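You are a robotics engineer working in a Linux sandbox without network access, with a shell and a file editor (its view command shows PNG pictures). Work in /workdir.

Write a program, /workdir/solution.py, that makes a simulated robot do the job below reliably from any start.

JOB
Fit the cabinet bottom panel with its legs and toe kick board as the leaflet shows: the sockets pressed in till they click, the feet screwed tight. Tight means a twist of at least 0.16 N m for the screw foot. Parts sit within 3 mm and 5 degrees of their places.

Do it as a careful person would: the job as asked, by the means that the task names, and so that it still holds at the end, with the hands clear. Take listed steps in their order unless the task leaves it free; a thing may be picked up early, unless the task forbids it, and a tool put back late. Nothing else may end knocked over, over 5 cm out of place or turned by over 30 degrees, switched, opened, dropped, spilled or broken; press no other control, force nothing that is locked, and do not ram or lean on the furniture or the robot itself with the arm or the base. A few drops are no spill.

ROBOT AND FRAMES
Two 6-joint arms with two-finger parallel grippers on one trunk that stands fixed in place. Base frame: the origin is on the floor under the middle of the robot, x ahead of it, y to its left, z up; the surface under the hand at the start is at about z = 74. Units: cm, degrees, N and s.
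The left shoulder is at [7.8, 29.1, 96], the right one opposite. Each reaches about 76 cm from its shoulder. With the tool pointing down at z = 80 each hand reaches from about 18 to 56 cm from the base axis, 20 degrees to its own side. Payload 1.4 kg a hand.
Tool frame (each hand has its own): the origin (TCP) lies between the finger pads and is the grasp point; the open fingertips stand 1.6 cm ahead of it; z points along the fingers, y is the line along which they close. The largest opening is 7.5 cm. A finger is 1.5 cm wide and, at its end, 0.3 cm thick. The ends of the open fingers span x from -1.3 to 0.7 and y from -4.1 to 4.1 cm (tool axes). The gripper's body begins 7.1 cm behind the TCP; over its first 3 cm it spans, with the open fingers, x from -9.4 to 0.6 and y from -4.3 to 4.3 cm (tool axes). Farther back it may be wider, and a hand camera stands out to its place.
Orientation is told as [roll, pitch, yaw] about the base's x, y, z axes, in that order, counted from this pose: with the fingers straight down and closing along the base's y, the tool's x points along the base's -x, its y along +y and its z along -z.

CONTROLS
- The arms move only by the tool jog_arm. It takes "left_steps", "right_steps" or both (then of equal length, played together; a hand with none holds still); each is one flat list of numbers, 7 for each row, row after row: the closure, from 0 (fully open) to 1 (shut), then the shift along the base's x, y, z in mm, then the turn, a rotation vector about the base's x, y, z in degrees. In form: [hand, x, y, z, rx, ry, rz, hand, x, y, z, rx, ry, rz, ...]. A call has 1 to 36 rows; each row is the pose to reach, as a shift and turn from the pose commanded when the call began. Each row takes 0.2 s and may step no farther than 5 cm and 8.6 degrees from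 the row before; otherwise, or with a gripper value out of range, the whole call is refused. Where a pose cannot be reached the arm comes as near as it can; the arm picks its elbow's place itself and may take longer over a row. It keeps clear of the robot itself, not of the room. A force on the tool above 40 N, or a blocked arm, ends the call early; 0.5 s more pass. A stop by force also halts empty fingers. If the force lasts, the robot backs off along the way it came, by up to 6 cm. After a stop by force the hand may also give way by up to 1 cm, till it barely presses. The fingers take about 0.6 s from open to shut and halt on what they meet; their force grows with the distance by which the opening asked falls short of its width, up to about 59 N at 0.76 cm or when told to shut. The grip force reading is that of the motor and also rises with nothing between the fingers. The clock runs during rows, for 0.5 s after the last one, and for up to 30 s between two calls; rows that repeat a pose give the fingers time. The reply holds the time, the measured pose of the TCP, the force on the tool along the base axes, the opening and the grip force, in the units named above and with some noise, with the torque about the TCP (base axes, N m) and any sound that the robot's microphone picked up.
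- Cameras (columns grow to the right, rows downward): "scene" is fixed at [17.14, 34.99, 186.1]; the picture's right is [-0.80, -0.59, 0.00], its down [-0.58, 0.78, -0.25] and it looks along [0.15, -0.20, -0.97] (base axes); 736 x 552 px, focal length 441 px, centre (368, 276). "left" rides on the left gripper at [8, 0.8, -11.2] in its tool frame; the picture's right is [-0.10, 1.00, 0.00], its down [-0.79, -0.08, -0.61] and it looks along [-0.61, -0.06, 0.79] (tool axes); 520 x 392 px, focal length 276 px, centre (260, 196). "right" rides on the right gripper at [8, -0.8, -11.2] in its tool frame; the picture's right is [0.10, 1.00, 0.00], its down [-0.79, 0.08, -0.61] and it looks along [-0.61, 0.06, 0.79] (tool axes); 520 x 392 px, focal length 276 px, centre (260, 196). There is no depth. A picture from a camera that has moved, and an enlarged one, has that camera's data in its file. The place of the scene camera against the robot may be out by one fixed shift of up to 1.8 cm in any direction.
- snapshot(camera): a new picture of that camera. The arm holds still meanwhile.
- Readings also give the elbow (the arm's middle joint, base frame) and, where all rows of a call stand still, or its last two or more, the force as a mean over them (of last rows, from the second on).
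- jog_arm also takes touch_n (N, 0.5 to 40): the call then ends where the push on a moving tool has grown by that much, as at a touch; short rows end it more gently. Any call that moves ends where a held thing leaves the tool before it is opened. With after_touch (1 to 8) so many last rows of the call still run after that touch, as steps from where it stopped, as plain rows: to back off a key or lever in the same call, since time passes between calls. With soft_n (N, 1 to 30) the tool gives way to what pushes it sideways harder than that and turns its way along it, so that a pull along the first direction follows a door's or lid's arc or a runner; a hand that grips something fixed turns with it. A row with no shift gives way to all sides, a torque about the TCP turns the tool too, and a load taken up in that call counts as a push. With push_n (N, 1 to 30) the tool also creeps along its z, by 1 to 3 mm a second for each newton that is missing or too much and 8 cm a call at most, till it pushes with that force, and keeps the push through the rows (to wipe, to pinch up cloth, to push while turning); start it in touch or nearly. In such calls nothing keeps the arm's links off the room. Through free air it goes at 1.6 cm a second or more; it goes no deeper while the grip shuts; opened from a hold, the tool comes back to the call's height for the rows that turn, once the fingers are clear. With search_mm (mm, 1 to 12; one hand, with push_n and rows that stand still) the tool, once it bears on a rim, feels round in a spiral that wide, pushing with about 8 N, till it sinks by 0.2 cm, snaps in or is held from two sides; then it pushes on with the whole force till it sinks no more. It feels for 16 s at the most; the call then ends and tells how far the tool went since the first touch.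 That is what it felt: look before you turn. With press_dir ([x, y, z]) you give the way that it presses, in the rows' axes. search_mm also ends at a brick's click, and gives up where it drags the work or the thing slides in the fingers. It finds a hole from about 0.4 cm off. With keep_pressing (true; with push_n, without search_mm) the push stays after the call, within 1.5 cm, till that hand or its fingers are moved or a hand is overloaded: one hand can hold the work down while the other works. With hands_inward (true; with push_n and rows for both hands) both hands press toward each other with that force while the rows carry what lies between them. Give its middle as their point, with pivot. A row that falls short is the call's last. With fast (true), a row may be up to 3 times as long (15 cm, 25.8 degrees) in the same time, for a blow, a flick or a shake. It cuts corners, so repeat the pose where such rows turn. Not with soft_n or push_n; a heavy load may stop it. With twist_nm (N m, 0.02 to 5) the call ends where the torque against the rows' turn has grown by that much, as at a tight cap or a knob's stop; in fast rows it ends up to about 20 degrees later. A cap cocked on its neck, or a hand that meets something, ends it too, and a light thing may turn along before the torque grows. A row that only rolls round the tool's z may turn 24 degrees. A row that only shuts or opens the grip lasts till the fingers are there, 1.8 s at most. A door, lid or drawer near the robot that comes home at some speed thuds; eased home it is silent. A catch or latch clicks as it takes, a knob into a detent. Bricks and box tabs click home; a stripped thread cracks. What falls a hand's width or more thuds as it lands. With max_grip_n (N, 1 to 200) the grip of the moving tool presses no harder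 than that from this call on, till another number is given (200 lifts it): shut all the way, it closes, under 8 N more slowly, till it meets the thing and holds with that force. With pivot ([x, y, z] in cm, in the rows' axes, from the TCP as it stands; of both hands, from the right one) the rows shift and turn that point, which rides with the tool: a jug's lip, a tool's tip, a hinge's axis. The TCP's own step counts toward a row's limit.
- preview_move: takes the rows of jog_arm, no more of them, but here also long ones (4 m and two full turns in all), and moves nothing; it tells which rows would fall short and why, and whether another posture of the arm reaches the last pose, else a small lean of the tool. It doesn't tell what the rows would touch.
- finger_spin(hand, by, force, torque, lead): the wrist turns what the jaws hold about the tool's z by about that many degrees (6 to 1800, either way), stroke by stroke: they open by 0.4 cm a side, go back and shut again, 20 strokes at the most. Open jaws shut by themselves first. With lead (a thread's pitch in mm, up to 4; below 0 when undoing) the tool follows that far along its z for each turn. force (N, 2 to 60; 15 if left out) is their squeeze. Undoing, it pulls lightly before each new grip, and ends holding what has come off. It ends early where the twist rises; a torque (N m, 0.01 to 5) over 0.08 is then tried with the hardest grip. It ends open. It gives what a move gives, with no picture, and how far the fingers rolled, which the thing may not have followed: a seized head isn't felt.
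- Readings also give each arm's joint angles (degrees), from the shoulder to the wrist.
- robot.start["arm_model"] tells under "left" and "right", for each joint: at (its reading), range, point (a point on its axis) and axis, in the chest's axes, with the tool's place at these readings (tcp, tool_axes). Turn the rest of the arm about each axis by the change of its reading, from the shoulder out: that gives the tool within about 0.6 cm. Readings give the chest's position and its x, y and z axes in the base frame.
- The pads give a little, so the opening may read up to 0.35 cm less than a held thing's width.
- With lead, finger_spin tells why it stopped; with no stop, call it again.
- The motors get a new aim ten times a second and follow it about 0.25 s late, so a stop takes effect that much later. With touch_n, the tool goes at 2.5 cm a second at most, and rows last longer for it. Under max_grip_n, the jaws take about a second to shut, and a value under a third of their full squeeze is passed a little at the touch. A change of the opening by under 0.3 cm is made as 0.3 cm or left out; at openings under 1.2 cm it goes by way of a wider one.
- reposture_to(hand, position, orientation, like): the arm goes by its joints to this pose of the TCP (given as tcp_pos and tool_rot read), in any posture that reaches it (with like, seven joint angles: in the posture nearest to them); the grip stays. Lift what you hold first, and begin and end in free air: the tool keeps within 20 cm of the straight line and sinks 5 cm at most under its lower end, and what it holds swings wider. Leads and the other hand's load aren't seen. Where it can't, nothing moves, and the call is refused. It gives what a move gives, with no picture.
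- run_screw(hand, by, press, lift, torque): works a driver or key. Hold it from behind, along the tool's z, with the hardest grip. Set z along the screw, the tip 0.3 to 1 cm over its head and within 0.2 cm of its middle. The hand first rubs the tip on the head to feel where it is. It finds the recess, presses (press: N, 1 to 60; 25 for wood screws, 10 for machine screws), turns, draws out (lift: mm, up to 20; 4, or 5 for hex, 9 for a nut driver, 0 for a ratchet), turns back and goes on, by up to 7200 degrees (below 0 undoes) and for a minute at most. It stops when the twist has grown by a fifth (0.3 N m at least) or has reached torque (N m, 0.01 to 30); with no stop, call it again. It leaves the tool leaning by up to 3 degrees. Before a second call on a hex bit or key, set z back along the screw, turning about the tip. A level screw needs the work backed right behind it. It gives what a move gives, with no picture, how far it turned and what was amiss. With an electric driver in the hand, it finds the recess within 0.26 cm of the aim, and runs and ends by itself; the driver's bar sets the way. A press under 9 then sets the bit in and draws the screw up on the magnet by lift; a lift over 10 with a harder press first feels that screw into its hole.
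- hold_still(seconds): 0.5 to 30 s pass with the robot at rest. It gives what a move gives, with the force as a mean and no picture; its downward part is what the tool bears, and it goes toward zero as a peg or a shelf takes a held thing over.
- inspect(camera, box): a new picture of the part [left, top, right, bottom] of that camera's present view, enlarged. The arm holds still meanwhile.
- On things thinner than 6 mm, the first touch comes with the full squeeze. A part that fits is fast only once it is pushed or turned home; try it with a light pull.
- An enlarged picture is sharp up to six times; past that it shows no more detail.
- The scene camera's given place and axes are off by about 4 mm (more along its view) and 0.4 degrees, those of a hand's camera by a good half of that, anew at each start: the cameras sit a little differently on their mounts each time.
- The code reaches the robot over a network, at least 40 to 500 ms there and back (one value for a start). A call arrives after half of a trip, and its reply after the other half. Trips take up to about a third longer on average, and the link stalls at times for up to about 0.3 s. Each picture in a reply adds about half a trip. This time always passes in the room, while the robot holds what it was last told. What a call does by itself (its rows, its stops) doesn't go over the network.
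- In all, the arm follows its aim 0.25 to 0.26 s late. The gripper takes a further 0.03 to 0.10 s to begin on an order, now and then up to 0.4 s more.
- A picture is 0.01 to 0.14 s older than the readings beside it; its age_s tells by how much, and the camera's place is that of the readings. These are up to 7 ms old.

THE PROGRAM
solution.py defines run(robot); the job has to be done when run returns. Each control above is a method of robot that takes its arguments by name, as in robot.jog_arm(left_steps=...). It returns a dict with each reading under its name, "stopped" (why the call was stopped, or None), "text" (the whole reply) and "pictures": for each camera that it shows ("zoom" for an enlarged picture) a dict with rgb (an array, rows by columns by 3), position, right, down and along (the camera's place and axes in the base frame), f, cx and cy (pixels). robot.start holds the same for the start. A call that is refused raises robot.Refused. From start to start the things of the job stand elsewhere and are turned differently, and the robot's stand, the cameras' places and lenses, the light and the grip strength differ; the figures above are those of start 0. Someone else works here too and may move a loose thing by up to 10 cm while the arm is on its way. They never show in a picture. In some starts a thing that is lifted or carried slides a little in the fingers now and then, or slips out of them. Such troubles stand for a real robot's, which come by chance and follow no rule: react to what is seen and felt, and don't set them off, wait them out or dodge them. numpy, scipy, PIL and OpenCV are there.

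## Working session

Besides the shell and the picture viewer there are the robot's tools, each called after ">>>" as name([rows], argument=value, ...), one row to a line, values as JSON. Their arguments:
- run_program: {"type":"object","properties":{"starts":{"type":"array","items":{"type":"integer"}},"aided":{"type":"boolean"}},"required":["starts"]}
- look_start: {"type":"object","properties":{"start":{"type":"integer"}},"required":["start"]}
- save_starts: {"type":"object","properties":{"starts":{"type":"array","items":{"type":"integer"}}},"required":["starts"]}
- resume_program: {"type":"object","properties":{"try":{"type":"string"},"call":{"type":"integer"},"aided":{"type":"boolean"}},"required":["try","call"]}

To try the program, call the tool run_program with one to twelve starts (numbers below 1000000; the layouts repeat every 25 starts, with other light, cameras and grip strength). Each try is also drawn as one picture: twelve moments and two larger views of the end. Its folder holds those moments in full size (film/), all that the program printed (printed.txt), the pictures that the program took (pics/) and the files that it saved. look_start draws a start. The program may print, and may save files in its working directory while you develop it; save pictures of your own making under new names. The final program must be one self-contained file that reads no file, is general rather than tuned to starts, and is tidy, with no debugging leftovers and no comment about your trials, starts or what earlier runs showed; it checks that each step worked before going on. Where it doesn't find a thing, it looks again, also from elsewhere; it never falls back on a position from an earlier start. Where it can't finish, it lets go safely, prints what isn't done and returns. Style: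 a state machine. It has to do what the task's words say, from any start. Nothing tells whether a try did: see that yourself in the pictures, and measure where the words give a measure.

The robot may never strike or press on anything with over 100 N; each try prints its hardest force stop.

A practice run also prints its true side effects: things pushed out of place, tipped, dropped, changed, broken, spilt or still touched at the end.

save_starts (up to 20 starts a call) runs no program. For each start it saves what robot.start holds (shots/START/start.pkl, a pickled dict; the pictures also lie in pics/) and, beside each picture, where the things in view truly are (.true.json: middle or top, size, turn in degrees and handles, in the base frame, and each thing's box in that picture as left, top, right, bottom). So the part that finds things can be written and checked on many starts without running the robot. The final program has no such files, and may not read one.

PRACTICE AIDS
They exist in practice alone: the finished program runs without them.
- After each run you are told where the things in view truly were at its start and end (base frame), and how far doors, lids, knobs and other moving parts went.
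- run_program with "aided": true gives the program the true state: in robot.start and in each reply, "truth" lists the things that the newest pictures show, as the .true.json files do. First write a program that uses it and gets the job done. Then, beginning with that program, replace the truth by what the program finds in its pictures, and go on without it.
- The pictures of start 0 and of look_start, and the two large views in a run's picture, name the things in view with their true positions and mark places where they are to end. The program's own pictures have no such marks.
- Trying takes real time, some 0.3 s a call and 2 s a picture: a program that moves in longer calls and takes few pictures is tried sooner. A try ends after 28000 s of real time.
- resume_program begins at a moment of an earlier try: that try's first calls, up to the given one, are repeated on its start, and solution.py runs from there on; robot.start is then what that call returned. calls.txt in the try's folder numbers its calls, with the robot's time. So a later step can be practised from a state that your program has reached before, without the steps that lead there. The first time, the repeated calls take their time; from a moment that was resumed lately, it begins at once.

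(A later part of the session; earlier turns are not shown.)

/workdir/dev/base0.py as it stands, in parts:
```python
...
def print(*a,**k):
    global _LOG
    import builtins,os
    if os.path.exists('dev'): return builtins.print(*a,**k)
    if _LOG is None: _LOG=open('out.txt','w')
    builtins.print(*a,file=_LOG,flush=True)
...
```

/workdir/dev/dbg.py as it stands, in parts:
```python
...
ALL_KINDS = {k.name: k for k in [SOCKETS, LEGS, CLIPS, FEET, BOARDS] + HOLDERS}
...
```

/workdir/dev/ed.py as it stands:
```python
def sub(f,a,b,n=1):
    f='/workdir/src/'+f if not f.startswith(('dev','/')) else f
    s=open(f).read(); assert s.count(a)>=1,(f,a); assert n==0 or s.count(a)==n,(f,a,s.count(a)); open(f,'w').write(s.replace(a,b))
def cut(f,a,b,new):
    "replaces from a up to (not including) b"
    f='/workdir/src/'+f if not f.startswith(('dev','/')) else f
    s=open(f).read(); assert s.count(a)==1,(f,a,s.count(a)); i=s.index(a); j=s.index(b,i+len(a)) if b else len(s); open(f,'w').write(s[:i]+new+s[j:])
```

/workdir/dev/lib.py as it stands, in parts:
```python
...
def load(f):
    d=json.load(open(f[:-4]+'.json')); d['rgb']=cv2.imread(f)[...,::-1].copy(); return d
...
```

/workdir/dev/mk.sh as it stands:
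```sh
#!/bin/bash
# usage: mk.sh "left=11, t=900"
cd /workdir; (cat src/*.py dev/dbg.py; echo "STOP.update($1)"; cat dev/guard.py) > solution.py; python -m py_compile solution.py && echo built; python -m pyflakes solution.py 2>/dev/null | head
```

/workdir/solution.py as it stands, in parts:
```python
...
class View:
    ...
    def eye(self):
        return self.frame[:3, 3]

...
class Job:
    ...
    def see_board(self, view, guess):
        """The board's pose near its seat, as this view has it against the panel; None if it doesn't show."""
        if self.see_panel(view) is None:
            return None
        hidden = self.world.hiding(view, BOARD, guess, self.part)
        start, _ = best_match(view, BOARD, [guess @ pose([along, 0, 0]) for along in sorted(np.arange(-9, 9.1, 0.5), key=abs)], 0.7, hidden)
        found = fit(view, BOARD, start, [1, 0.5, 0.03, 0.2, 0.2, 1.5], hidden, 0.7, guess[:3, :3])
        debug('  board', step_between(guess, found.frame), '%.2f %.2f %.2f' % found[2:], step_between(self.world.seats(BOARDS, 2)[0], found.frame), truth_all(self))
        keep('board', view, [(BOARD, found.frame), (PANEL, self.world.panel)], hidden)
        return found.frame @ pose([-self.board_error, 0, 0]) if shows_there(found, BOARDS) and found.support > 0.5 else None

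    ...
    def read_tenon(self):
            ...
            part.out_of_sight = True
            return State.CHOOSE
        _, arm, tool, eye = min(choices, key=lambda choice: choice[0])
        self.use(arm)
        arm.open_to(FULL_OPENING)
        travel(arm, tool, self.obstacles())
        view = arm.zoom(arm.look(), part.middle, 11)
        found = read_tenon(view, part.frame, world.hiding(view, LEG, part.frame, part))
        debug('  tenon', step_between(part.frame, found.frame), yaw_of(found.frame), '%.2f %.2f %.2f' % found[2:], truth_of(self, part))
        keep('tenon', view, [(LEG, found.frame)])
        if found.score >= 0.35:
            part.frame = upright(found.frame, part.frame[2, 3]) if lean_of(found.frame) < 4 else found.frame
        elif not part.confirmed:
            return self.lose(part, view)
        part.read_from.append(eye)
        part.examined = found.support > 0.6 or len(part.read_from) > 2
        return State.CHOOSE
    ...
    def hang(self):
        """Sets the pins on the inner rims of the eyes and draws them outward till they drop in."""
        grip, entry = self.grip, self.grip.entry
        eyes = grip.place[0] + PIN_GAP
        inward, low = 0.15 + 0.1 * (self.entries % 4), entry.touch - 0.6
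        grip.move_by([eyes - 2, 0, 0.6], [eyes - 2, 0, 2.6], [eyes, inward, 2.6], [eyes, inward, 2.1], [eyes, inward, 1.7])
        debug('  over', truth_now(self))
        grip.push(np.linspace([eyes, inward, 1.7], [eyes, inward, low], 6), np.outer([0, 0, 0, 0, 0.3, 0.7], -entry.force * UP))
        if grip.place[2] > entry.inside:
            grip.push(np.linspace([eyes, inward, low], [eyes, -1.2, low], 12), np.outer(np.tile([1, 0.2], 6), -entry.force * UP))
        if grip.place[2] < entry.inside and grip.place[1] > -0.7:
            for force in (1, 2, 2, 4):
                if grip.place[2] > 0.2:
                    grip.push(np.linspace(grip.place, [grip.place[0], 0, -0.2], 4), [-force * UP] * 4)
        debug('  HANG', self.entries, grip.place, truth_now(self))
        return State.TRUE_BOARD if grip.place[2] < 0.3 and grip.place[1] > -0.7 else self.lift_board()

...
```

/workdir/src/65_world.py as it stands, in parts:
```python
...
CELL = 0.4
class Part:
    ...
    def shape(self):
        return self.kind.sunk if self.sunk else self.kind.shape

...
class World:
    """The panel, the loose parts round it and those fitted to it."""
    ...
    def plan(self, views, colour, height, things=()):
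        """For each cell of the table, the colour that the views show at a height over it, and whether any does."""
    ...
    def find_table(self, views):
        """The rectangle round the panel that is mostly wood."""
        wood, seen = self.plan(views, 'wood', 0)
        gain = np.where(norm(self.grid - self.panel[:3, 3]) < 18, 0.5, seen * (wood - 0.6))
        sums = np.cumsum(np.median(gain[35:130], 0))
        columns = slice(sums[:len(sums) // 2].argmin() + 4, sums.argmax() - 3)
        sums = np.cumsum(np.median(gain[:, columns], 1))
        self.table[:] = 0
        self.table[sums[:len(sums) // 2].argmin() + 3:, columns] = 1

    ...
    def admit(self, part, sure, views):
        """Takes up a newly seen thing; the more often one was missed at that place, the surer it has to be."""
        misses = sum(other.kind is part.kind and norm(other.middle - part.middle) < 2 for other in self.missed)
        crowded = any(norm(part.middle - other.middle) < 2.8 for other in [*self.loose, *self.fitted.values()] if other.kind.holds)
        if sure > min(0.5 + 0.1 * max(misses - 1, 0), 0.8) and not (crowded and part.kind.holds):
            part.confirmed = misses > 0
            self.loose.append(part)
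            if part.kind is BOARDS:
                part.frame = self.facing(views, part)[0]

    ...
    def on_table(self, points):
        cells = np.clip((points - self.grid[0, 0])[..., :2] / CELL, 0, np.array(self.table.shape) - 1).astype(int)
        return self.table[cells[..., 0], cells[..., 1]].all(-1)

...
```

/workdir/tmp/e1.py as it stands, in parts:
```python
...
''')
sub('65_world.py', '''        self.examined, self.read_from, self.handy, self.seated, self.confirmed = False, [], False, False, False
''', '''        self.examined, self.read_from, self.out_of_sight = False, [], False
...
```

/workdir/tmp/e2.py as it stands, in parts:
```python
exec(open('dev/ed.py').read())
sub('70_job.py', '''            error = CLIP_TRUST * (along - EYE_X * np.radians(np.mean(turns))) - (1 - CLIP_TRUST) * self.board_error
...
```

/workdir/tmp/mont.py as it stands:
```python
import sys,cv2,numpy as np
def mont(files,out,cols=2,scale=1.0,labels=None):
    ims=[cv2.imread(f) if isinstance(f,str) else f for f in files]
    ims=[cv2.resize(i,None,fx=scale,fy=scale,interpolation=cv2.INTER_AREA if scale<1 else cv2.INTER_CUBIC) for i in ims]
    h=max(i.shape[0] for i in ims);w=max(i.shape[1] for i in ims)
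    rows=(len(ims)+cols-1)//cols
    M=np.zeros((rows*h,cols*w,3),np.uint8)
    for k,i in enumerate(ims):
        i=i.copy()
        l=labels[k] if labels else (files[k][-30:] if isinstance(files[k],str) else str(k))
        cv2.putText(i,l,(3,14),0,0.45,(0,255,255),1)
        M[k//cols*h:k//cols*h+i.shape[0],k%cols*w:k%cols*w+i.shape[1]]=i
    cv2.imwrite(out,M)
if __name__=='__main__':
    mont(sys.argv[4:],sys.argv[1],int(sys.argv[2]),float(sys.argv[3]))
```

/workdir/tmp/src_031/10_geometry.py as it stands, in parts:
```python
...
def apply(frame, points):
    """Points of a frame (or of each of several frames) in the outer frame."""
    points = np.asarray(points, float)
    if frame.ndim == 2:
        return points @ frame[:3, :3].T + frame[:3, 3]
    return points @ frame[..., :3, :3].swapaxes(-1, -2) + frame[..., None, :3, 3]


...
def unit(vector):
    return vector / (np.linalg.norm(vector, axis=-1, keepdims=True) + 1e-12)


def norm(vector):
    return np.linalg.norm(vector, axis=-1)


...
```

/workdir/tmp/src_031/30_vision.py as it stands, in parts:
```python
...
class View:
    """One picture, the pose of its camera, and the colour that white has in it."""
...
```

View /workdir/tmp/m.png

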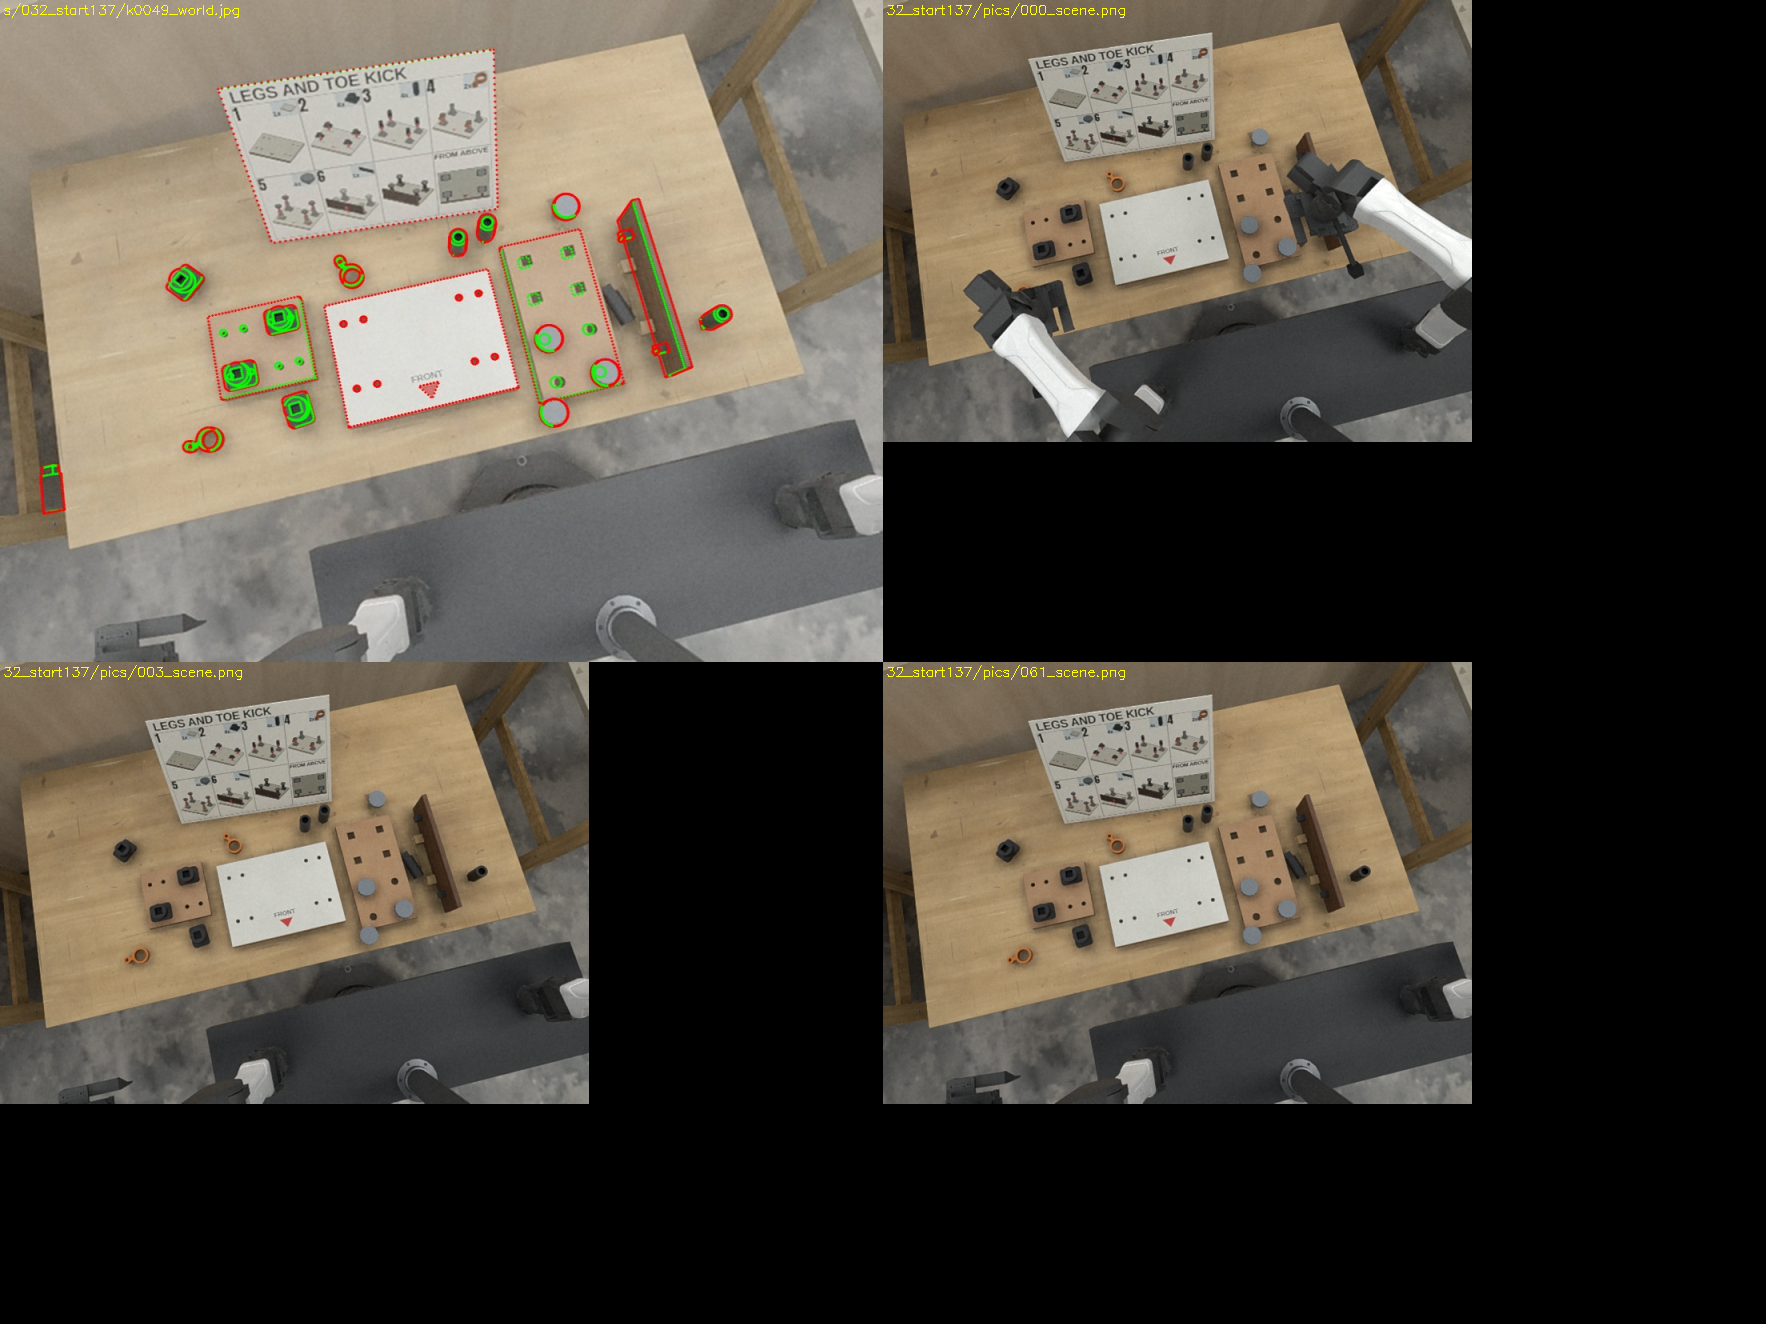

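```bash
cd /workdir && cat > tmp/t3.py <<'E'
exec(open('dev/lib.py').read())
def ft(self,views,hi,q):
    wood, seen = self.plan(views, 'wood', 0)
    gain = np.where(norm(self.grid - self.panel[:3, 3]) < 18, 0.5, seen * (wood - 0.6))
    sums = np.cumsum(np.percentile(gain[35:hi], q, 0))
    return np.array([sums[:len(sums) // 2].argmin() + 4, sums.argmax() - 3])*CELL-76
for d in sorted(glob.glob('runs/03[12]_start*')):
    D=pickle.load(open(sorted(glob.glob(d+'/s*_J.pkl'))[0],'rb')); w=World(D['panel'])
    f=sorted(glob.glob(d+'/pics/*scene.png'))[2]
    v=View(load(f),D['scene'][1],D['scene'][0])
    print(d[5:],*[ft(w,[v],hi,q) for hi,q in((130,50),(190,50),(190,65),(160,70))])
E
python tmp/t3.py
```

```text
031_start103 [-63.6  63.6] [-63.6  63.6] [-63.6  63.6] [-63.6  63.6]
031_start105 [-68.4  63.6] [-68.4  64. ] [-68.4  64. ] [-68.4  64. ]
031_start107 [-74.4  63.6] [-74.4  64.8] [-74.4  65.2] [-74.4  64.8]
031_start108 [-63.6  64. ] [-74.4  64. ] [-74.4  64. ] [-74.4  64. ]
031_start109 [-63.6  63.6] [-63.6  63.6] [-63.6  63.6] [-63.6  63.6]
031_start110 [-63.6  63.2] [-63.6  62.8] [-64.   63.2] [-63.6  63.2]
031_start111 [-63.6  63.6] [-63.6  62. ] [-63.6  63.6] [-63.6  63.6]
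031_start115 [-64.   63.2] [-74.4  63.2] [-74.4  63.2] [-74.4  63.2]
031_start116 [-63.6  62.4] [-63.6  57.6] [-63.6  61.2] [-63.6  63.6]
031_start118 [-63.6  64. ] [-63.6  64. ] [-63.6  64. ] [-63.6  64. ]
032_start127 [-63.6  57.2] [-63.6  54. ] [-63.6  56.4] [-74.4  58. ]
032_start129 [-74.4  63.6] [-74.4  64. ] [-74.4  64. ] [-74.4  64. ]
032_start131 [-52.   63.2] [-63.6  61.2] [-63.6  63.2] [-63.6  63.6]
032_start133 [-63.6  56.4] [-63.6  60. ] [-63.6  63.2] [-63.6  61.6]
032_start137 [-64.   63.6] [-64.   63.6] [-64.   63.6] [-64.   63.6]
032_start138 [-63.6  63.6] [-63.6  63.6] [-63.6  63.6] [-63.6  63.6]
032_start139 [-63.6  63.6] [-63.6  63.6] [-64.   63.6] [-63.6  63.6]
032_start20 [-63.6  63.2] [-63.6  59.6] [-63.6  62.8] [-64.   63.6]
032_start21 [-63.6  63.6] [-63.6  64. ] [-63.6  64. ] [-63.6  64. ]
032_start22 [-63.6  64. ] [-63.6  64. ] [-63.6  64. ] [-63.6  64. ]
032_start23 [-63.6  63.6] [-63.6  63.6] [-63.6  63.6] [-63.6  63.6]
032_start24 [-69.2  62. ] [-63.6  63.6] [-69.2  63.6] [-69.2  63.6]
```

```bash
cd /workdir && cat > tmp/e3.py <<'E'
exec(open('dev/ed.py').read())
sub('65_world.py','''        """The rectangle round the panel that is mostly wood."""''','''        """The rectangle that is mostly wood and reaches equally far to both sides of the panel."""''')
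sub('65_world.py','''        sums = np.cumsum(np.median(gain[35:130], 0))
        columns = slice(sums[:len(sums) // 2].argmin() + 4, sums.argmax() - 3)
''','''        right, left = np.split(np.percentile(gain[35:130], 60, 0), 2)
        half = max(np.cumsum(left + right[::-1]).argmax() - 2, 50)
        columns = slice(len(right) - half, len(right) + half)
''')
sub('65_world.py','''        if sure > min(0.5 + 0.1 * max(misses - 1, 0), 0.8) and not (crowded and part.kind.holds):''',
'''        borne = self.on_table(part.middle + 1.5 * unit(self.panel[:3, 3] - part.middle)[None])
        if sure > min(0.5 + 0.1 * max(misses - 1, 0), 0.8) and borne and not (crowded and part.kind.holds):''')
E
python tmp/e3.py; cat > tmp/t3.py <<'E'
exec(open('dev/lib.py').read())
for d in sorted(glob.glob('runs/03[12]_start*')):
    D=pickle.load(open(sorted(glob.glob(d+'/s*_J.pkl'))[0],'rb')); w=World(D['panel'])
    f=sorted(glob.glob(d+'/pics/*scene.png'))[2]
    v=View(load(f),D['scene'][1],D['scene'][0]); w.find_table([v]); g=w.grid[w.table>0]-w.panel[:3,3]
    off=[(p['kind'],m.round()) for p in D['loose'] for m in [apply(p['frame'],ALL_KINDS[p['kind']].shape.middle)] if not w.on_table(m+1.5*unit(w.panel[:3,3]-m)[None])]
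    print(d[5:],g.min(0)[:2],g.max(0)[:2],off)
E
python tmp/t3.py
```

```text
031_start103 [-19.2 -64. ] [47.6 63.6] []
031_start105 [-18.8 -64.4] [47.6 64. ] []
031_start107 [-18.8 -64.4] [47.6 64. ] []
031_start108 [-19.6 -63.6] [47.6 63.2] []
031_start109 [-19.2 -64. ] [47.6 63.6] []
031_start110 [-18.8 -63.6] [47.6 63.2] []
031_start111 [-19.2 -63.6] [47.6 63.2] []
031_start115 [-19.2 -64. ] [47.6 63.6] []
031_start116 [-19.2 -63.6] [47.6 63.2] []
031_start118 [-19.2 -63.6] [47.6 63.2] []
032_start127 [-18.8 -63.6] [47.6 63.2] []
032_start129 [-19.2 -64. ] [47.6 63.6] []
032_start131 [-19.2 -63.6] [47.6 63.2] []
032_start133 [-19.2 -63.6] [47.6 63.2] []
032_start137 [-18.8 -64. ] [47.6 63.6] [('leg', array([36., 85., 76.]))]
032_start138 [-19.2 -63.6] [47.6 63.2] []
032_start139 [-19.2 -63.6] [47.6 63.2] []
032_start20 [-19.2 -63.6] [47.6 63.2] []
032_start21 [-19.2 -63.6] [47.6 63.2] []
032_start22 [-18.8 -63.6] [47.6 63.2] []
032_start23 [-19.2 -63.6] [47.6 63.2] []
032_start24 [-19.2 -69.2] [47.6 68.8] []
```

```bash
cd /workdir && sh dev/mk.sh "t=4000" && cat > tmp/t4.py <<'E'
import runpy,os,sys,tempfile
os.chdir(tempfile.mkdtemp()); g=runpy.run_path('/workdir/solution.py')
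class R: start={}; Refused=Exception
class J: robot=g['Spy'](R)
p=g['Part'](g['LEGS'],g['np'].eye(4)); print(repr(g['truth_of'](J,p)),g['truth_all'](J),repr(g['truth_now'](J)))
E
python tmp/t4.py
```

```text
built
'' TRUE no panel ''
```

>>> run_program(starts=[45,46,47,48,49,158,152,154,156,162,163,164])

```text
start 45: the program ran to its end; ended at 1657 s after 838 calls; force stops 1, the hardest at 40 N; side effects: none; picture: runs/033_start45/film.png
truly, at the start (base frame, cm): plinth leg middle [62.9, 24.8, 77.8], turned -176.0 degrees; plinth leg middle [61.4, 7.8, 77.8], turned -134.0 degrees; plinth leg middle [52.4, -15.2, 77.8], turned -80.0 degrees; plinth leg middle [66.8, -4.8, 77.8], turned 106.0 degrees; kick clip middle [31.2, 44.3, 74.8], turned 157.0 degrees; kick clip middle [34.1, 58.0, 74.8], turned 58.0 degrees; toe kick board middle [45.1, -24.5, 79.4], turned -16.0 degrees; leg socket middle [29.1, 31.3, 75.8], turned 95.0 degrees; screw foot middle [28.2, -1.3, 75.6], turned 133.0 degrees; leg socket middle [62.9, 15.4, 75.8], turned 173.0 degrees; screw foot middle [28.0, -14.4, 75.6], turned 109.0 degrees; leg socket middle [44.9, 65.0, 75.8], turned 1.0 degrees; screw foot middle [29.4, 12.8, 75.6], turned 96.0 degrees; leg socket middle [66.9, 54.5, 75.8], turned -80.0 degrees; screw foot middle [42.6, -9.8, 75.8], turned -89.0 degrees; cabinet bottom panel middle [44.9, 20.0, 74.9], turned -90.0 degrees
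truly, at the end (base frame, cm): plinth leg middle [60.4, 6.4, 80.6], turned -179.0 degrees; plinth leg middle [60.4, 27.3, 80.6], turned -91.0 degrees; plinth leg middle [48.6, 27.3, 80.6], turned -91.0 degrees; plinth leg middle [48.6, 6.3, 80.6], turned 91.0 degrees; kick clip middle [47.4, 6.3, 79.2], turned -91.0 degrees; kick clip middle [47.3, 27.3, 79.2], turned -92.0 degrees; toe kick board middle [43.9, 16.8, 80.6], turned -90.0 degrees; leg socket middle [60.4, 27.3, 76.6], turned 90.0 degrees; screw foot middle [48.6, 27.3, 84.5], turned -108.0 degrees; leg socket middle [48.6, 27.3, 76.6], turned -90.0 degrees; screw foot middle [60.4, 27.3, 84.5], turned -149.0 degrees; leg socket middle [60.4, 6.3, 76.6], turned -90.0 degrees; screw foot middle [60.4, 6.4, 84.5], turned 147.0 degrees; leg socket middle [48.6, 6.3, 76.6], turned -90.0 degrees; screw foot middle [48.6, 6.3, 84.5], turned -84.0 degrees
All parts are fitted.

start 46: the program ran to its end; ended at 1415 s after 721 calls; force stops 0; side effects: none; picture: runs/033_start46/film.png
truly, at the start (base frame, cm): plinth leg middle [58.6, -14.4, 77.8], turned 166.0 degrees; plinth leg middle [31.6, -27.5, 77.8], turned 1.0 degrees; plinth leg middle [54.7, 7.5, 77.8], turned -14.0 degrees; plinth leg middle [55.5, 0.6, 77.8], turned 120.0 degrees; kick clip middle [29.8, 45.5, 74.8], turned -18.0 degrees; kick clip middle [27.0, 35.9, 74.8], turned -115.0 degrees; toe kick board middle [50.2, -27.2, 79.4], turned 19.0 degrees; leg socket middle [57.0, 40.1, 75.8], turned -88.0 degrees; screw foot middle [24.1, -6.1, 75.6], turned -81.0 degrees; leg socket middle [46.0, 57.7, 75.8], turned -87.0 degrees; screw foot middle [28.3, -15.2, 75.8], turned -90.0 degrees; leg socket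 middle [32.5, 56.0, 75.8], turned 109.0 degrees; screw foot middle [36.1, -7.2, 75.8], turned -90.0 degrees; leg socket middle [49.3, 38.7, 76.6], turned -90.0 degrees; screw foot middle [24.0, 1.0, 75.6], turned 164.0 degrees; cabinet bottom panel middle [39.9, 15.0, 74.9], turned -90.0 degrees
truly, at the end (base frame, cm): plinth leg middle [46.7, 4.5, 80.6], turned 178.0 degrees; plinth leg middle [34.9, 4.6, 80.6], turned -2.0 degrees; plinth leg middle [46.8, 25.5, 80.6], turned -1.0 degrees; kick clip middle [33.7, 25.6, 79.2], turned -88.0 degrees; kick clip middle [33.6, 4.5, 79.2], turned -89.0 degrees; toe kick board middle [30.2, 15.0, 80.6], turned -90.0 degrees; leg socket middle [35.0, 25.6, 76.6], turned -90.0 degrees; screw foot middle [35.0, 25.6, 84.5], turned -79.0 degrees; leg socket middle [34.9, 4.6, 76.6], turned -90.0 degrees; screw foot middle [46.7, 4.5, 84.5], turned -67.0 degrees; leg socket middle [46.7, 4.5, 76.6], turned 90.0 degrees; screw foot middle [34.9, 4.6, 84.5], turned -167.0 degrees; leg socket middle [46.8, 25.5, 76.6], turned -90.0 degrees; screw foot middle [46.8, 25.5, 84.5], turned -167.0 degrees
All parts are fitted.

start 47: the program ran to its end; ended at 1800 s after 817 calls; force stops 0; side effects: none; picture: runs/033_start47/film.png
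truly, at the start (base frame, cm): plinth leg middle [29.9, 11.7, 77.8], turned -56.0 degrees; plinth leg middle [62.0, 22.0, 77.8], turned -50.0 degrees; plinth leg middle [62.4, 3.5, 77.8], turned 179.0 degrees; plinth leg middle [47.8, -22.6, 75.9], turned -172.0 degrees; kick clip middle [27.8, 23.8, 74.8], turned 4.0 degrees; kick clip middle [31.8, 37.9, 74.8], turned 77.0 degrees; toe kick board middle [43.3, -38.1, 78.8], turned 179.0 degrees; leg socket middle [64.7, 35.3, 75.8], turned -93.0 degrees; screw foot middle [33.3, -7.2, 75.8], turned -90.0 degrees; leg socket middle [48.5, 36.0, 76.6], turned -81.0 degrees; screw foot middle [29.2, -14.0, 75.7], turned -15.0 degrees; leg socket middle [55.1, 45.7, 76.6], turned -81.0 degrees; screw foot middle [62.4, -26.6, 75.6], turned 69.0 degrees; leg socket middle [32.4, 53.1, 75.8], turned -40.0 degrees; screw foot middle [69.7, -15.7, 75.6], turned -87.0 degrees; leg holder middle [45.0, -11.2, 74.9], turned -90.0 degrees
truly, at the end (base frame, cm): plinth leg middle [51.5, 25.5, 80.6], turned -92.0 degrees; plinth leg middle [51.4, 4.5, 80.6], turned -91.0 degrees; plinth leg middle [39.7, 25.6, 80.6], turned 180.0 degrees; plinth leg middle [39.6, 4.5, 80.6], turned -90.0 degrees; kick clip middle [38.4, 25.5, 79.2], turned -89.0 degrees; kick clip middle [38.3, 4.5, 79.2], turned -89.0 degrees; toe kick board middle [35.0, 14.9, 80.6], turned -90.0 degrees; leg socket middle [39.6, 4.5, 76.6], turned -90.0 degrees; screw foot middle [51.4, 4.5, 84.5], turned -33.0 degrees; leg socket middle [51.5, 25.5, 76.6], turned -90.0 degrees; screw foot middle [51.5, 25.5, 84.5], turned 66.0 degrees; leg socket middle [39.7, 25.6, 76.6], turned -90.0 degrees; screw foot middle [39.7, 25.6, 84.5], turned 157.0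 degrees; leg socket middle [51.4, 4.5, 76.6], turned -90.0 degrees; screw foot middle [39.6, 4.5, 84.5], turned -86.0 degrees
All parts are fitted.

start 48: the program ran to its end; ended at 1460 s after 786 calls; force stops 0; side effects: none; picture: runs/033_start48/film.png
truly, at the start (base frame, cm): plinth leg middle [61.7, -3.4, 77.8], turned 84.0 degrees; plinth leg middle [55.3, 14.6, 77.8], turned 43.0 degrees; plinth leg middle [61.3, -22.5, 77.8], turned -90.0 degrees; plinth leg middle [55.1, -3.9, 77.8], turned 17.0 degrees; kick clip middle [24.8, 41.8, 74.8], turned 150.0 degrees; kick clip middle [36.8, 55.2, 74.8], turned 108.0 degrees; toe kick board middle [39.8, -28.1, 79.4], turned -3.0 degrees; leg socket middle [33.6, 34.3, 75.8], turned -111.0 degrees; screw foot middle [36.9, -43.9, 75.6], turned -18.0 degrees; leg socket middle [24.4, 15.3, 75.8], turned -98.0 degrees; screw foot middle [22.9, 0.2, 75.6], turned -31.0 degrees; leg socket middle [60.5, 43.3, 75.8], turned 173.0 degrees; screw foot middle [60.5, -13.1, 75.6], turned -169.0 degrees; leg socket middle [59.4, 27.2, 75.8], turned 40.0 degrees; screw foot middle [36.1, -20.2, 75.8], turned -90.0 degrees; leg holder middle [40.0, -16.2, 74.9], turned -90.0 degrees
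truly, at the end (base frame, cm): plinth leg middle [34.7, -0.4, 80.6], turned 179.0 degrees; plinth leg middle [46.8, 20.4, 80.6], turned 0.0 degrees; plinth leg middle [46.6, -0.6, 80.6], turned -91.0 degrees; plinth leg middle [35.0, 20.5, 80.6], turned -1.0 degrees; kick clip middle [33.9, 20.4, 79.2], turned -86.0 degrees; kick clip middle [33.5, -0.5, 79.2], turned -87.0 degrees; toe kick board middle [30.3, 9.9, 80.6], turned -91.0 degrees; leg socket middle [46.8, 20.4, 76.6], turned -91.0 degrees; screw foot middle [46.6, -0.6, 84.5], turned -28.0 degrees; leg socket middle [35.0, 20.5, 76.6], turned -91.0 degrees; screw foot middle [34.7, -0.4, 84.5], turned -32.0 degrees; leg socket middle [34.8, -0.4, 76.6], turned 89.0 degrees; screw foot middle [35.0, 20.5, 84.5], turned -138.0 degrees; leg socket middle [46.6, -0.6, 76.6], turned 89.0 degrees; screw foot middle [46.8, 20.4, 84.5], turned -89.0 degrees
All parts are fitted.

start 49: the program ran to its end; ended at 2147 s after 886 calls; force stops 0; side effects: none; picture: runs/033_start49/film.png
truly, at the start (base frame, cm): plinth leg middle [61.3, -4.4, 77.8], turned -10.0 degrees; plinth leg middle [25.4, 11.5, 77.8], turned 71.0 degrees; plinth leg middle [57.2, 19.1, 77.8], turned -4.0 degrees; plinth leg middle [62.5, -10.7, 77.8], turned -140.0 degrees; kick clip middle [33.2, 62.6, 74.8], turned -113.0 degrees; kick clip middle [26.0, 41.1, 74.8], turned 38.0 degrees; toe kick board middle [37.2, -19.9, 79.4], turned 1.0 degrees; leg socket middle [33.9, 47.4, 75.8], turned 178.0 degrees; screw foot middle [60.7, 9.9, 75.6], turned -124.0 degrees; leg socket middle [55.8, 29.0, 75.8], turned 76.0 degrees; screw foot middle [24.5, -11.5, 75.7], turned 130.0 degrees; leg socket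 middle [42.6, 63.1, 75.8], turned -72.0 degrees; screw foot middle [46.7, -30.2, 75.6], turned -160.0 degrees; leg socket middle [62.3, 47.4, 75.8], turned -37.0 degrees; screw foot middle [36.1, -10.2, 75.8], turned -90.0 degrees; board holder middle [37.2, -20.9, 75.2], turned -179.0 degrees
truly, at the end (base frame, cm): plinth leg middle [45.5, 2.7, 80.6], turned 5.0 degrees; plinth leg middle [55.4, 24.6, 80.6], turned 94.0 degrees; plinth leg middle [57.3, 3.7, 80.6], turned 5.0 degrees; plinth leg middle [43.6, 23.5, 80.6], turned -84.0 degrees; kick clip middle [42.4, 23.5, 79.2], turned -87.0 degrees; kick clip middle [44.3, 2.6, 79.2], turned -85.0 degrees; toe kick board middle [37.2, -20.0, 79.4], turned 0.0 degrees; leg socket middle [43.6, 23.6, 76.6], turned -85.0 degrees; screw foot middle [65.2, 9.6, 75.6], turned -79.0 degrees; leg socket middle [55.4, 24.6, 76.6], turned 95.0 degrees; screw foot middle [57.3, 3.7, 84.5], turned -120.0 degrees; leg socket middle [57.3, 3.7, 76.6], turned -85.0 degrees; screw foot middle [43.6, 23.5, 84.5], turned -173.0 degrees; leg socket middle [45.5, 2.7, 76.6], turned -85.0 degrees; screw foot middle [55.4, 24.6, 84.5], turned -78.0 degrees
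Not done: foot at station 4
Not done: board
Gave up: no foot is to be found

start 158: the program ran to its end; ended at 1552 s after 712 calls; force stops 0; side effects: none; picture: runs/033_start158/film.png
truly, at the start (base frame, cm): plinth leg middle [66.2, 0.9, 77.8], turned -130.0 degrees; plinth leg middle [29.3, 22.3, 77.8], turned 29.0 degrees; plinth leg middle [59.8, -4.6, 77.8], turned -14.0 degrees; plinth leg middle [63.9, 7.7, 77.8], turned -163.0 degrees; kick clip middle [32.8, 49.1, 74.8], turned -72.0 degrees; kick clip middle [35.2, 63.3, 74.8], turned 81.0 degrees; toe kick board middle [42.7, -23.4, 79.4], turned -9.0 degrees; leg socket middle [55.9, 60.9, 75.8], turned 175.0 degrees; screw foot middle [30.1, -3.4, 75.8], turned -90.0 degrees; leg socket middle [47.0, 41.3, 76.6], turned -88.0 degrees; screw foot middle [30.2, -11.4, 75.8], turned -90.0 degrees; leg socket middle [54.8, 50.1, 76.6], turned -88.0 degrees; screw foot middle [28.7, 4.3, 75.6], turned -84.0 degrees; leg socket middle [62.5, 30.8, 75.8], turned 136.0 degrees; screw foot middle [38.0, -11.4, 75.8], turned -90.0 degrees; leg holder middle [41.8, -7.4, 74.9], turned -90.0 degrees
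truly, at the end (base frame, cm): plinth leg middle [39.2, 9.5, 80.6], turned -91.0 degrees; plinth leg middle [51.5, 30.2, 80.6], turned 87.0 degrees; plinth leg middle [51.1, 9.2, 80.6], turned -2.0 degrees; plinth leg middle [39.7, 30.5, 80.6], turned 178.0 degrees; kick clip middle [38.0, 9.5, 79.2], turned -90.0 degrees; kick clip middle [38.4, 30.5, 79.2], turned -90.0 degrees; toe kick board middle [34.8, 20.0, 80.6], turned -91.0 degrees; leg socket middle [39.3, 9.5, 76.6], turned 89.0 degrees; screw foot middle [39.2, 9.5, 84.5], turned -93.0 degrees; leg socket middle [51.5, 30.2, 76.6], turned -91.0 degrees; screw foot middle [39.7, 30.5, 84.5], turned -32.0 degrees; leg socket middle [51.1, 9.2, 76.6], turned -91.0 degrees; screw foot middle [51.5, 30.2, 84.5], turned 28.0 degrees; leg socket middle [39.7, 30.5, 76.6], turned 89.0 degrees; screw foot middle [51.1, 9.2, 84.5], turned -93.0 degrees
All parts are fitted.

start 152: the program ran to its end; ended at 1831 s after 799 calls; force stops 0; side effects: none; picture: runs/033_start152/film.png
truly, at the start (base frame, cm): plinth leg middle [66.0, 8.6, 77.8], turned -127.0 degrees; plinth leg middle [67.1, -2.1, 77.8], turned -43.0 degrees; plinth leg middle [68.2, -18.0, 77.8], turned 53.0 degrees; plinth leg middle [70.0, -25.9, 75.5], turned -94.0 degrees; kick clip middle [40.4, 53.8, 74.8], turned -107.0 degrees; kick clip middle [38.0, 40.4, 74.8], turned 179.0 degrees; toe kick board middle [55.5, -30.5, 79.4], turned 2.0 degrees; leg socket middle [52.2, 39.3, 76.6], turned -86.0 degrees; screw foot middle [33.1, -4.7, 75.6], turned -110.0 degrees; leg socket middle [52.8, 30.7, 76.6], turned -86.0 degrees; screw foot middle [37.0, -21.0, 75.8], turned -94.0 degrees; leg socket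 middle [36.6, 31.2, 75.8], turned 84.0 degrees; screw foot middle [33.4, -13.3, 75.7], turned -114.0 degrees; leg socket middle [59.3, 50.1, 75.8], turned -12.0 degrees; screw foot middle [44.8, -21.5, 75.8], turned -94.0 degrees; cabinet bottom panel middle [49.9, 10.0, 74.9], turned -90.0 degrees
truly, at the end (base frame, cm): plinth leg middle [54.0, 20.6, 80.6], turned -92.0 degrees; plinth leg middle [42.2, 21.0, 80.6], turned -1.0 degrees; plinth leg middle [53.4, -0.3, 80.6], turned 89.0 degrees; plinth leg middle [41.5, 0.0, 80.6], turned 179.0 degrees; kick clip middle [41.1, 21.0, 79.2], turned -92.0 degrees; kick clip middle [40.3, 0.0, 79.2], turned -91.0 degrees; toe kick board middle [37.3, 10.6, 80.6], turned -92.0 degrees; leg socket middle [42.2, 21.0, 76.6], turned -92.0 degrees; screw foot middle [54.0, 20.6, 84.5], turned -23.0 degrees; leg socket middle [53.4, -0.3, 76.6], turned -92.0 degrees; screw foot middle [42.2, 21.0, 84.5], turned -99.0 degrees; leg socket middle [54.0, 20.7, 76.6], turned 88.0 degrees; screw foot middle [53.4, -0.3, 84.5], turned -81.0 degrees; leg socket middle [41.6, 0.0, 76.6], turned -92.0 degrees; screw foot middle [41.5, 0.0, 84.5], turned -8.0 degrees
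All parts are fitted.

start 154: the program ran to its end; ended at 1443 s after 721 calls; force stops 0; side effects: none; picture: runs/033_start154/film.png
truly, at the start (base frame, cm): plinth leg middle [55.9, 8.9, 77.8], turned 35.0 degrees; plinth leg middle [57.6, 15.2, 77.8], turned -169.0 degrees; plinth leg middle [56.6, 2.7, 77.8], turned -109.0 degrees; plinth leg middle [22.6, 12.5, 77.8], turned 62.0 degrees; kick clip middle [30.3, 53.0, 74.8], turned -49.0 degrees; kick clip middle [33.1, 44.2, 74.8], turned -135.0 degrees; toe kick board middle [38.7, -24.8, 79.4], turned 5.0 degrees; leg socket middle [23.8, 37.1, 75.8], turned -114.0 degrees; screw foot middle [29.9, -4.9, 75.8], turned -89.0 degrees; leg socket middle [58.8, 63.1, 75.8], turned -79.0 degrees; screw foot middle [23.1, -10.5, 75.6], turned 96.0 degrees; leg socket middle [36.5, 65.6, 75.8], turned -95.0 degrees; screw foot middle [58.3, -11.6, 75.6], turned -7.0 degrees; leg socket middle [56.7, 28.7, 75.8], turned -75.0 degrees; screw foot middle [37.9, -12.7, 75.8], turned -89.0 degrees; leg holder middle [41.7, -8.6, 74.9], turned -89.0 degrees
truly, at the end (base frame, cm): plinth leg middle [46.8, 9.5, 80.6], turned -2.0 degrees; plinth leg middle [46.9, 30.5, 80.6], turned 180.0 degrees; plinth leg middle [35.1, 30.5, 80.6], turned 179.0 degrees; plinth leg middle [35.0, 9.5, 80.6], turned 90.0 degrees; kick clip middle [33.9, 30.6, 79.2], turned -93.0 degrees; kick clip middle [33.7, 9.6, 79.2], turned -92.0 degrees; toe kick board middle [30.5, 20.2, 80.6], turned -91.0 degrees; leg socket middle [46.8, 9.5, 76.6], turned 90.0 degrees; screw foot middle [46.8, 9.5, 84.5], turned -65.0 degrees; leg socket middle [35.0, 9.5, 76.6], turned -90.0 degrees; screw foot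 middle [35.1, 30.5, 84.5], turned 179.0 degrees; leg socket middle [35.1, 30.5, 76.6], turned -90.0 degrees; screw foot middle [35.0, 9.5, 84.5], turned -12.0 degrees; leg socket middle [46.9, 30.5, 76.6], turned -90.0 degrees; screw foot middle [46.9, 30.5, 84.5], turned -92.0 degrees
All parts are fitted.

start 156: the program ran to its end; ended at 1355 s after 688 calls; force stops 0; side effects: none; picture: runs/033_start156/film.png
truly, at the start (base frame, cm): plinth leg middle [66.0, 11.6, 77.8], turned -117.0 degrees; plinth leg middle [53.9, -15.2, 78.0], turned -90.0 degrees; plinth leg middle [68.7, 1.8, 77.8], turned -23.0 degrees; plinth leg middle [70.0, -11.1, 77.8], turned -80.0 degrees; kick clip middle [51.5, 56.6, 74.8], turned 87.0 degrees; kick clip middle [33.6, 25.1, 74.8], turned -143.0 degrees; toe kick board middle [53.5, -39.7, 78.8], turned -169.0 degrees; leg socket middle [75.6, 41.2, 75.8], turned -117.0 degrees; screw foot middle [38.3, -7.2, 75.8], turned -90.0 degrees; leg socket middle [51.6, 37.5, 76.6], turned -92.0 degrees; screw foot middle [32.6, -17.1, 75.6], turned -27.0 degrees; leg socket middle [36.0, 34.7, 75.8], turned -101.0 degrees; screw foot middle [46.1, -7.2, 75.8], turned -90.0 degrees; leg socket middle [42.2, 45.5, 75.8], turned 156.0 degrees; screw foot middle [64.5, -26.9, 75.6], turned -73.0 degrees; socket holder middle [55.8, 41.6, 74.9], turned -92.0 degrees
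truly, at the end (base frame, cm): plinth leg middle [44.7, 25.4, 80.6], turned -91.0 degrees; plinth leg middle [55.9, 4.2, 80.6], turned -92.0 degrees; plinth leg middle [56.5, 25.2, 80.6], turned -3.0 degrees; plinth leg middle [44.1, 4.4, 80.6], turned -92.0 degrees; kick clip middle [42.9, 4.4, 79.2], turned -92.0 degrees; kick clip middle [43.5, 25.5, 79.2], turned -91.0 degrees; toe kick board middle [39.9, 15.1, 80.6], turned -92.0 degrees; leg socket middle [44.1, 4.4, 76.6], turned -92.0 degrees; screw foot middle [56.5, 25.2, 84.5], turned -60.0 degrees; leg socket middle [44.7, 25.5, 76.6], turned -92.0 degrees; screw foot middle [55.9, 4.2, 84.5], turned 47.0 degrees; leg socket middle [55.9, 4.2, 76.6], turned -92.0 degrees; screw foot middle [44.7, 25.4, 84.5], turned -93.0 degrees; leg socket middle [56.5, 25.2, 76.6], turned 88.0 degrees; screw foot middle [44.1, 4.4, 84.5], turned -75.0 degrees
All parts are fitted.

start 162: the program ran to its end; ended at 1742 s after 866 calls; force stops 0; side effects: none; picture: runs/033_start162/film.png
truly, at the start (base frame, cm): plinth leg middle [37.7, -30.7, 77.8], turned 177.0 degrees; plinth leg middle [61.1, 9.4, 77.8], turned -14.0 degrees; plinth leg middle [62.6, 3.9, 77.8], turned 18.0 degrees; plinth leg middle [44.5, -15.8, 75.5], turned 106.0 degrees; kick clip middle [37.2, 59.7, 74.8], turned -173.0 degrees; kick clip middle [61.6, 29.7, 74.8], turned 116.0 degrees; toe kick board middle [45.0, -20.5, 79.4], turned 0.0 degrees; leg socket middle [47.0, 51.3, 76.6], turned -90.0 degrees; screw foot middle [28.8, 0.4, 75.6], turned 20.0 degrees; leg socket middle [66.0, 58.3, 75.8], turned 131.0 degrees; screw foot middle [33.3, -10.2, 75.8], turned -90.0 degrees; leg socket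 middle [38.8, 42.8, 75.8], turned 6.0 degrees; screw foot middle [41.1, -2.2, 75.8], turned -90.0 degrees; leg socket middle [55.0, 42.7, 76.6], turned -90.0 degrees; screw foot middle [64.2, -11.6, 75.6], turned -62.0 degrees; board holder middle [45.0, -21.5, 75.2], turned -180.0 degrees
truly, at the end (base frame, cm): plinth leg middle [51.1, 9.2, 80.6], turned 179.0 degrees; plinth leg middle [51.7, 30.2, 80.6], turned -1.0 degrees; plinth leg middle [39.9, 30.5, 80.6], turned -2.0 degrees; plinth leg middle [39.3, 9.5, 80.6], turned 88.0 degrees; kick clip middle [38.7, 30.5, 79.2], turned -92.0 degrees; kick clip middle [38.1, 9.5, 79.2], turned -93.0 degrees; toe kick board middle [35.0, 20.2, 80.6], turned -92.0 degrees; leg socket middle [51.7, 30.1, 76.6], turned -92.0 degrees; screw foot middle [51.1, 9.2, 84.5], turned 107.0 degrees; leg socket middle [39.3, 9.5, 76.6], turned 88.0 degrees; screw foot middle [39.9, 30.5, 84.5], turned -91.0 degrees; leg socket middle [39.9, 30.4, 76.6], turned -92.0 degrees; screw foot middle [51.7, 30.2, 84.5], turned -95.0 degrees; leg socket middle [51.1, 9.1, 76.6], turned -92.0 degrees; screw foot middle [39.3, 9.5, 84.5], turned -65.0 degrees
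All parts are fitted.

start 163: the program ran to its end; ended at 1450 s after 706 calls; force stops 0; side effects: none; picture: runs/033_start163/film.png
truly, at the start (base frame, cm): plinth leg middle [27.6, 14.2, 77.8], turned 150.0 degrees; plinth leg middle [64.1, 4.9, 77.8], turned 55.0 degrees; plinth leg middle [63.1, 26.9, 77.8], turned -152.0 degrees; plinth leg middle [62.5, 11.3, 77.8], turned -123.0 degrees; kick clip middle [35.4, 61.0, 74.8], turned 92.0 degrees; kick clip middle [37.0, 50.4, 74.8], turned 105.0 degrees; toe kick board middle [48.3, -16.6, 79.4], turned 17.0 degrees; leg socket middle [68.2, 56.0, 75.8], turned 56.0 degrees; screw foot middle [33.3, 2.8, 75.8], turned -90.0 degrees; leg socket middle [62.5, 41.2, 75.8], turned -97.0 degrees; screw foot middle [28.3, -8.4, 75.6], turned 130.0 degrees; leg socket middle [55.0, 56.3, 76.6], turned -90.0 degrees; screw foot middle [48.9, -5.1, 75.8], turned 159.0 degrees; leg socket middle [25.8, 62.0, 75.8], turned 124.0 degrees; screw foot middle [41.1, -5.2, 75.8], turned -90.0 degrees; leg holder middle [45.0, -1.2, 74.9], turned -90.0 degrees
truly, at the end (base frame, cm): plinth leg middle [51.3, 35.5, 80.6], turned -88.0 degrees; plinth leg middle [39.7, 14.5, 80.6], turned 90.0 degrees; plinth leg middle [51.5, 14.6, 80.6], turned -179.0 degrees; plinth leg middle [39.5, 35.5, 80.6], turned -91.0 degrees; kick clip middle [38.4, 35.5, 79.2], turned -92.0 degrees; kick clip middle [38.5, 14.5, 79.2], turned -92.0 degrees; toe kick board middle [35.1, 25.1, 80.6], turned -89.0 degrees; leg socket middle [39.7, 14.5, 76.6], turned 90.0 degrees; screw foot middle [51.3, 35.5, 84.5], turned -89.0 degrees; leg socket middle [39.5, 35.4, 76.6], turned -90.0 degrees; screw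 foot middle [51.5, 14.6, 84.5], turned -108.0 degrees; leg socket middle [51.5, 14.5, 76.6], turned -90.0 degrees; screw foot middle [39.7, 14.5, 84.5], turned 153.0 degrees; leg socket middle [51.3, 35.5, 76.6], turned 90.0 degrees; screw foot middle [39.5, 35.5, 84.5], turned -97.0 degrees
All parts are fitted.

start 164: the program ran to its end; ended at 4038 s after 1487 calls; force stops 0; side effects: lg foot1 is still touched; lg leg4 is still touched; picture: runs/033_start164/film.png
truly, at the start (base frame, cm): plinth leg middle [24.3, 21.7, 77.8], turned 101.0 degrees; plinth leg middle [59.0, -12.3, 77.8], turned 135.0 degrees; plinth leg middle [57.4, 12.5, 77.8], turned 74.0 degrees; plinth leg middle [54.0, -15.6, 75.5], turned -101.0 degrees; kick clip middle [29.9, 55.0, 74.8], turned -22.0 degrees; kick clip middle [39.7, 63.1, 74.8], turned 163.0 degrees; toe kick board middle [48.9, -21.7, 79.4], turned 1.0 degrees; leg socket middle [57.6, 33.9, 75.8], turned -16.0 degrees; screw foot middle [21.8, -0.5, 75.6], turned 44.0 degrees; leg socket middle [29.0, 41.0, 75.8], turned -41.0 degrees; screw foot middle [28.3, -10.2, 75.8], turned -90.0 degrees; leg socket middle [67.8, 47.8, 75.8], turned 10.0 degrees; screw foot middle [36.1, -2.2, 75.8], turned -90.0 degrees; leg socket middle [50.0, 42.7, 76.6], turned -90.0 degrees; screw foot middle [36.1, -10.2, 75.8], turned -90.0 degrees; leg holder middle [40.0, -6.2, 74.9], turned -90.0 degrees
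truly, at the end (base frame, cm): plinth leg middle [46.6, 30.2, 80.6], turned 91.0 degrees; plinth leg middle [46.7, 9.2, 80.6], turned 88.0 degrees; plinth leg middle [9.9, -2.7, 15.7], turned -32.0 degrees; kick clip middle [33.6, 30.2, 79.2], turned -91.0 degrees; kick clip middle [32.6, 8.1, 78.3], turned -77.0 degrees; toe kick board middle [48.9, -21.7, 79.4], turned 1.0 degrees; leg socket middle [34.8, 30.1, 76.6], turned -90.0 degrees; leg socket middle [46.6, 30.2, 76.6], turned 90.0 degrees; screw foot middle [34.8, 30.2, 84.5], turned -64.0 degrees; leg socket middle [34.9, 9.2, 76.6], turned -90.0 degrees; screw foot middle [46.6, 30.2, 84.5], turned -87.0 degrees; leg socket middle [46.7, 9.2, 76.6], turned -90.0 degrees; screw foot middle [46.7, 9.2, 84.5], turned -99.0 degrees; socket holder middle [46.0, 47.0, 74.9], turned -90.0 degrees
stopped early
```

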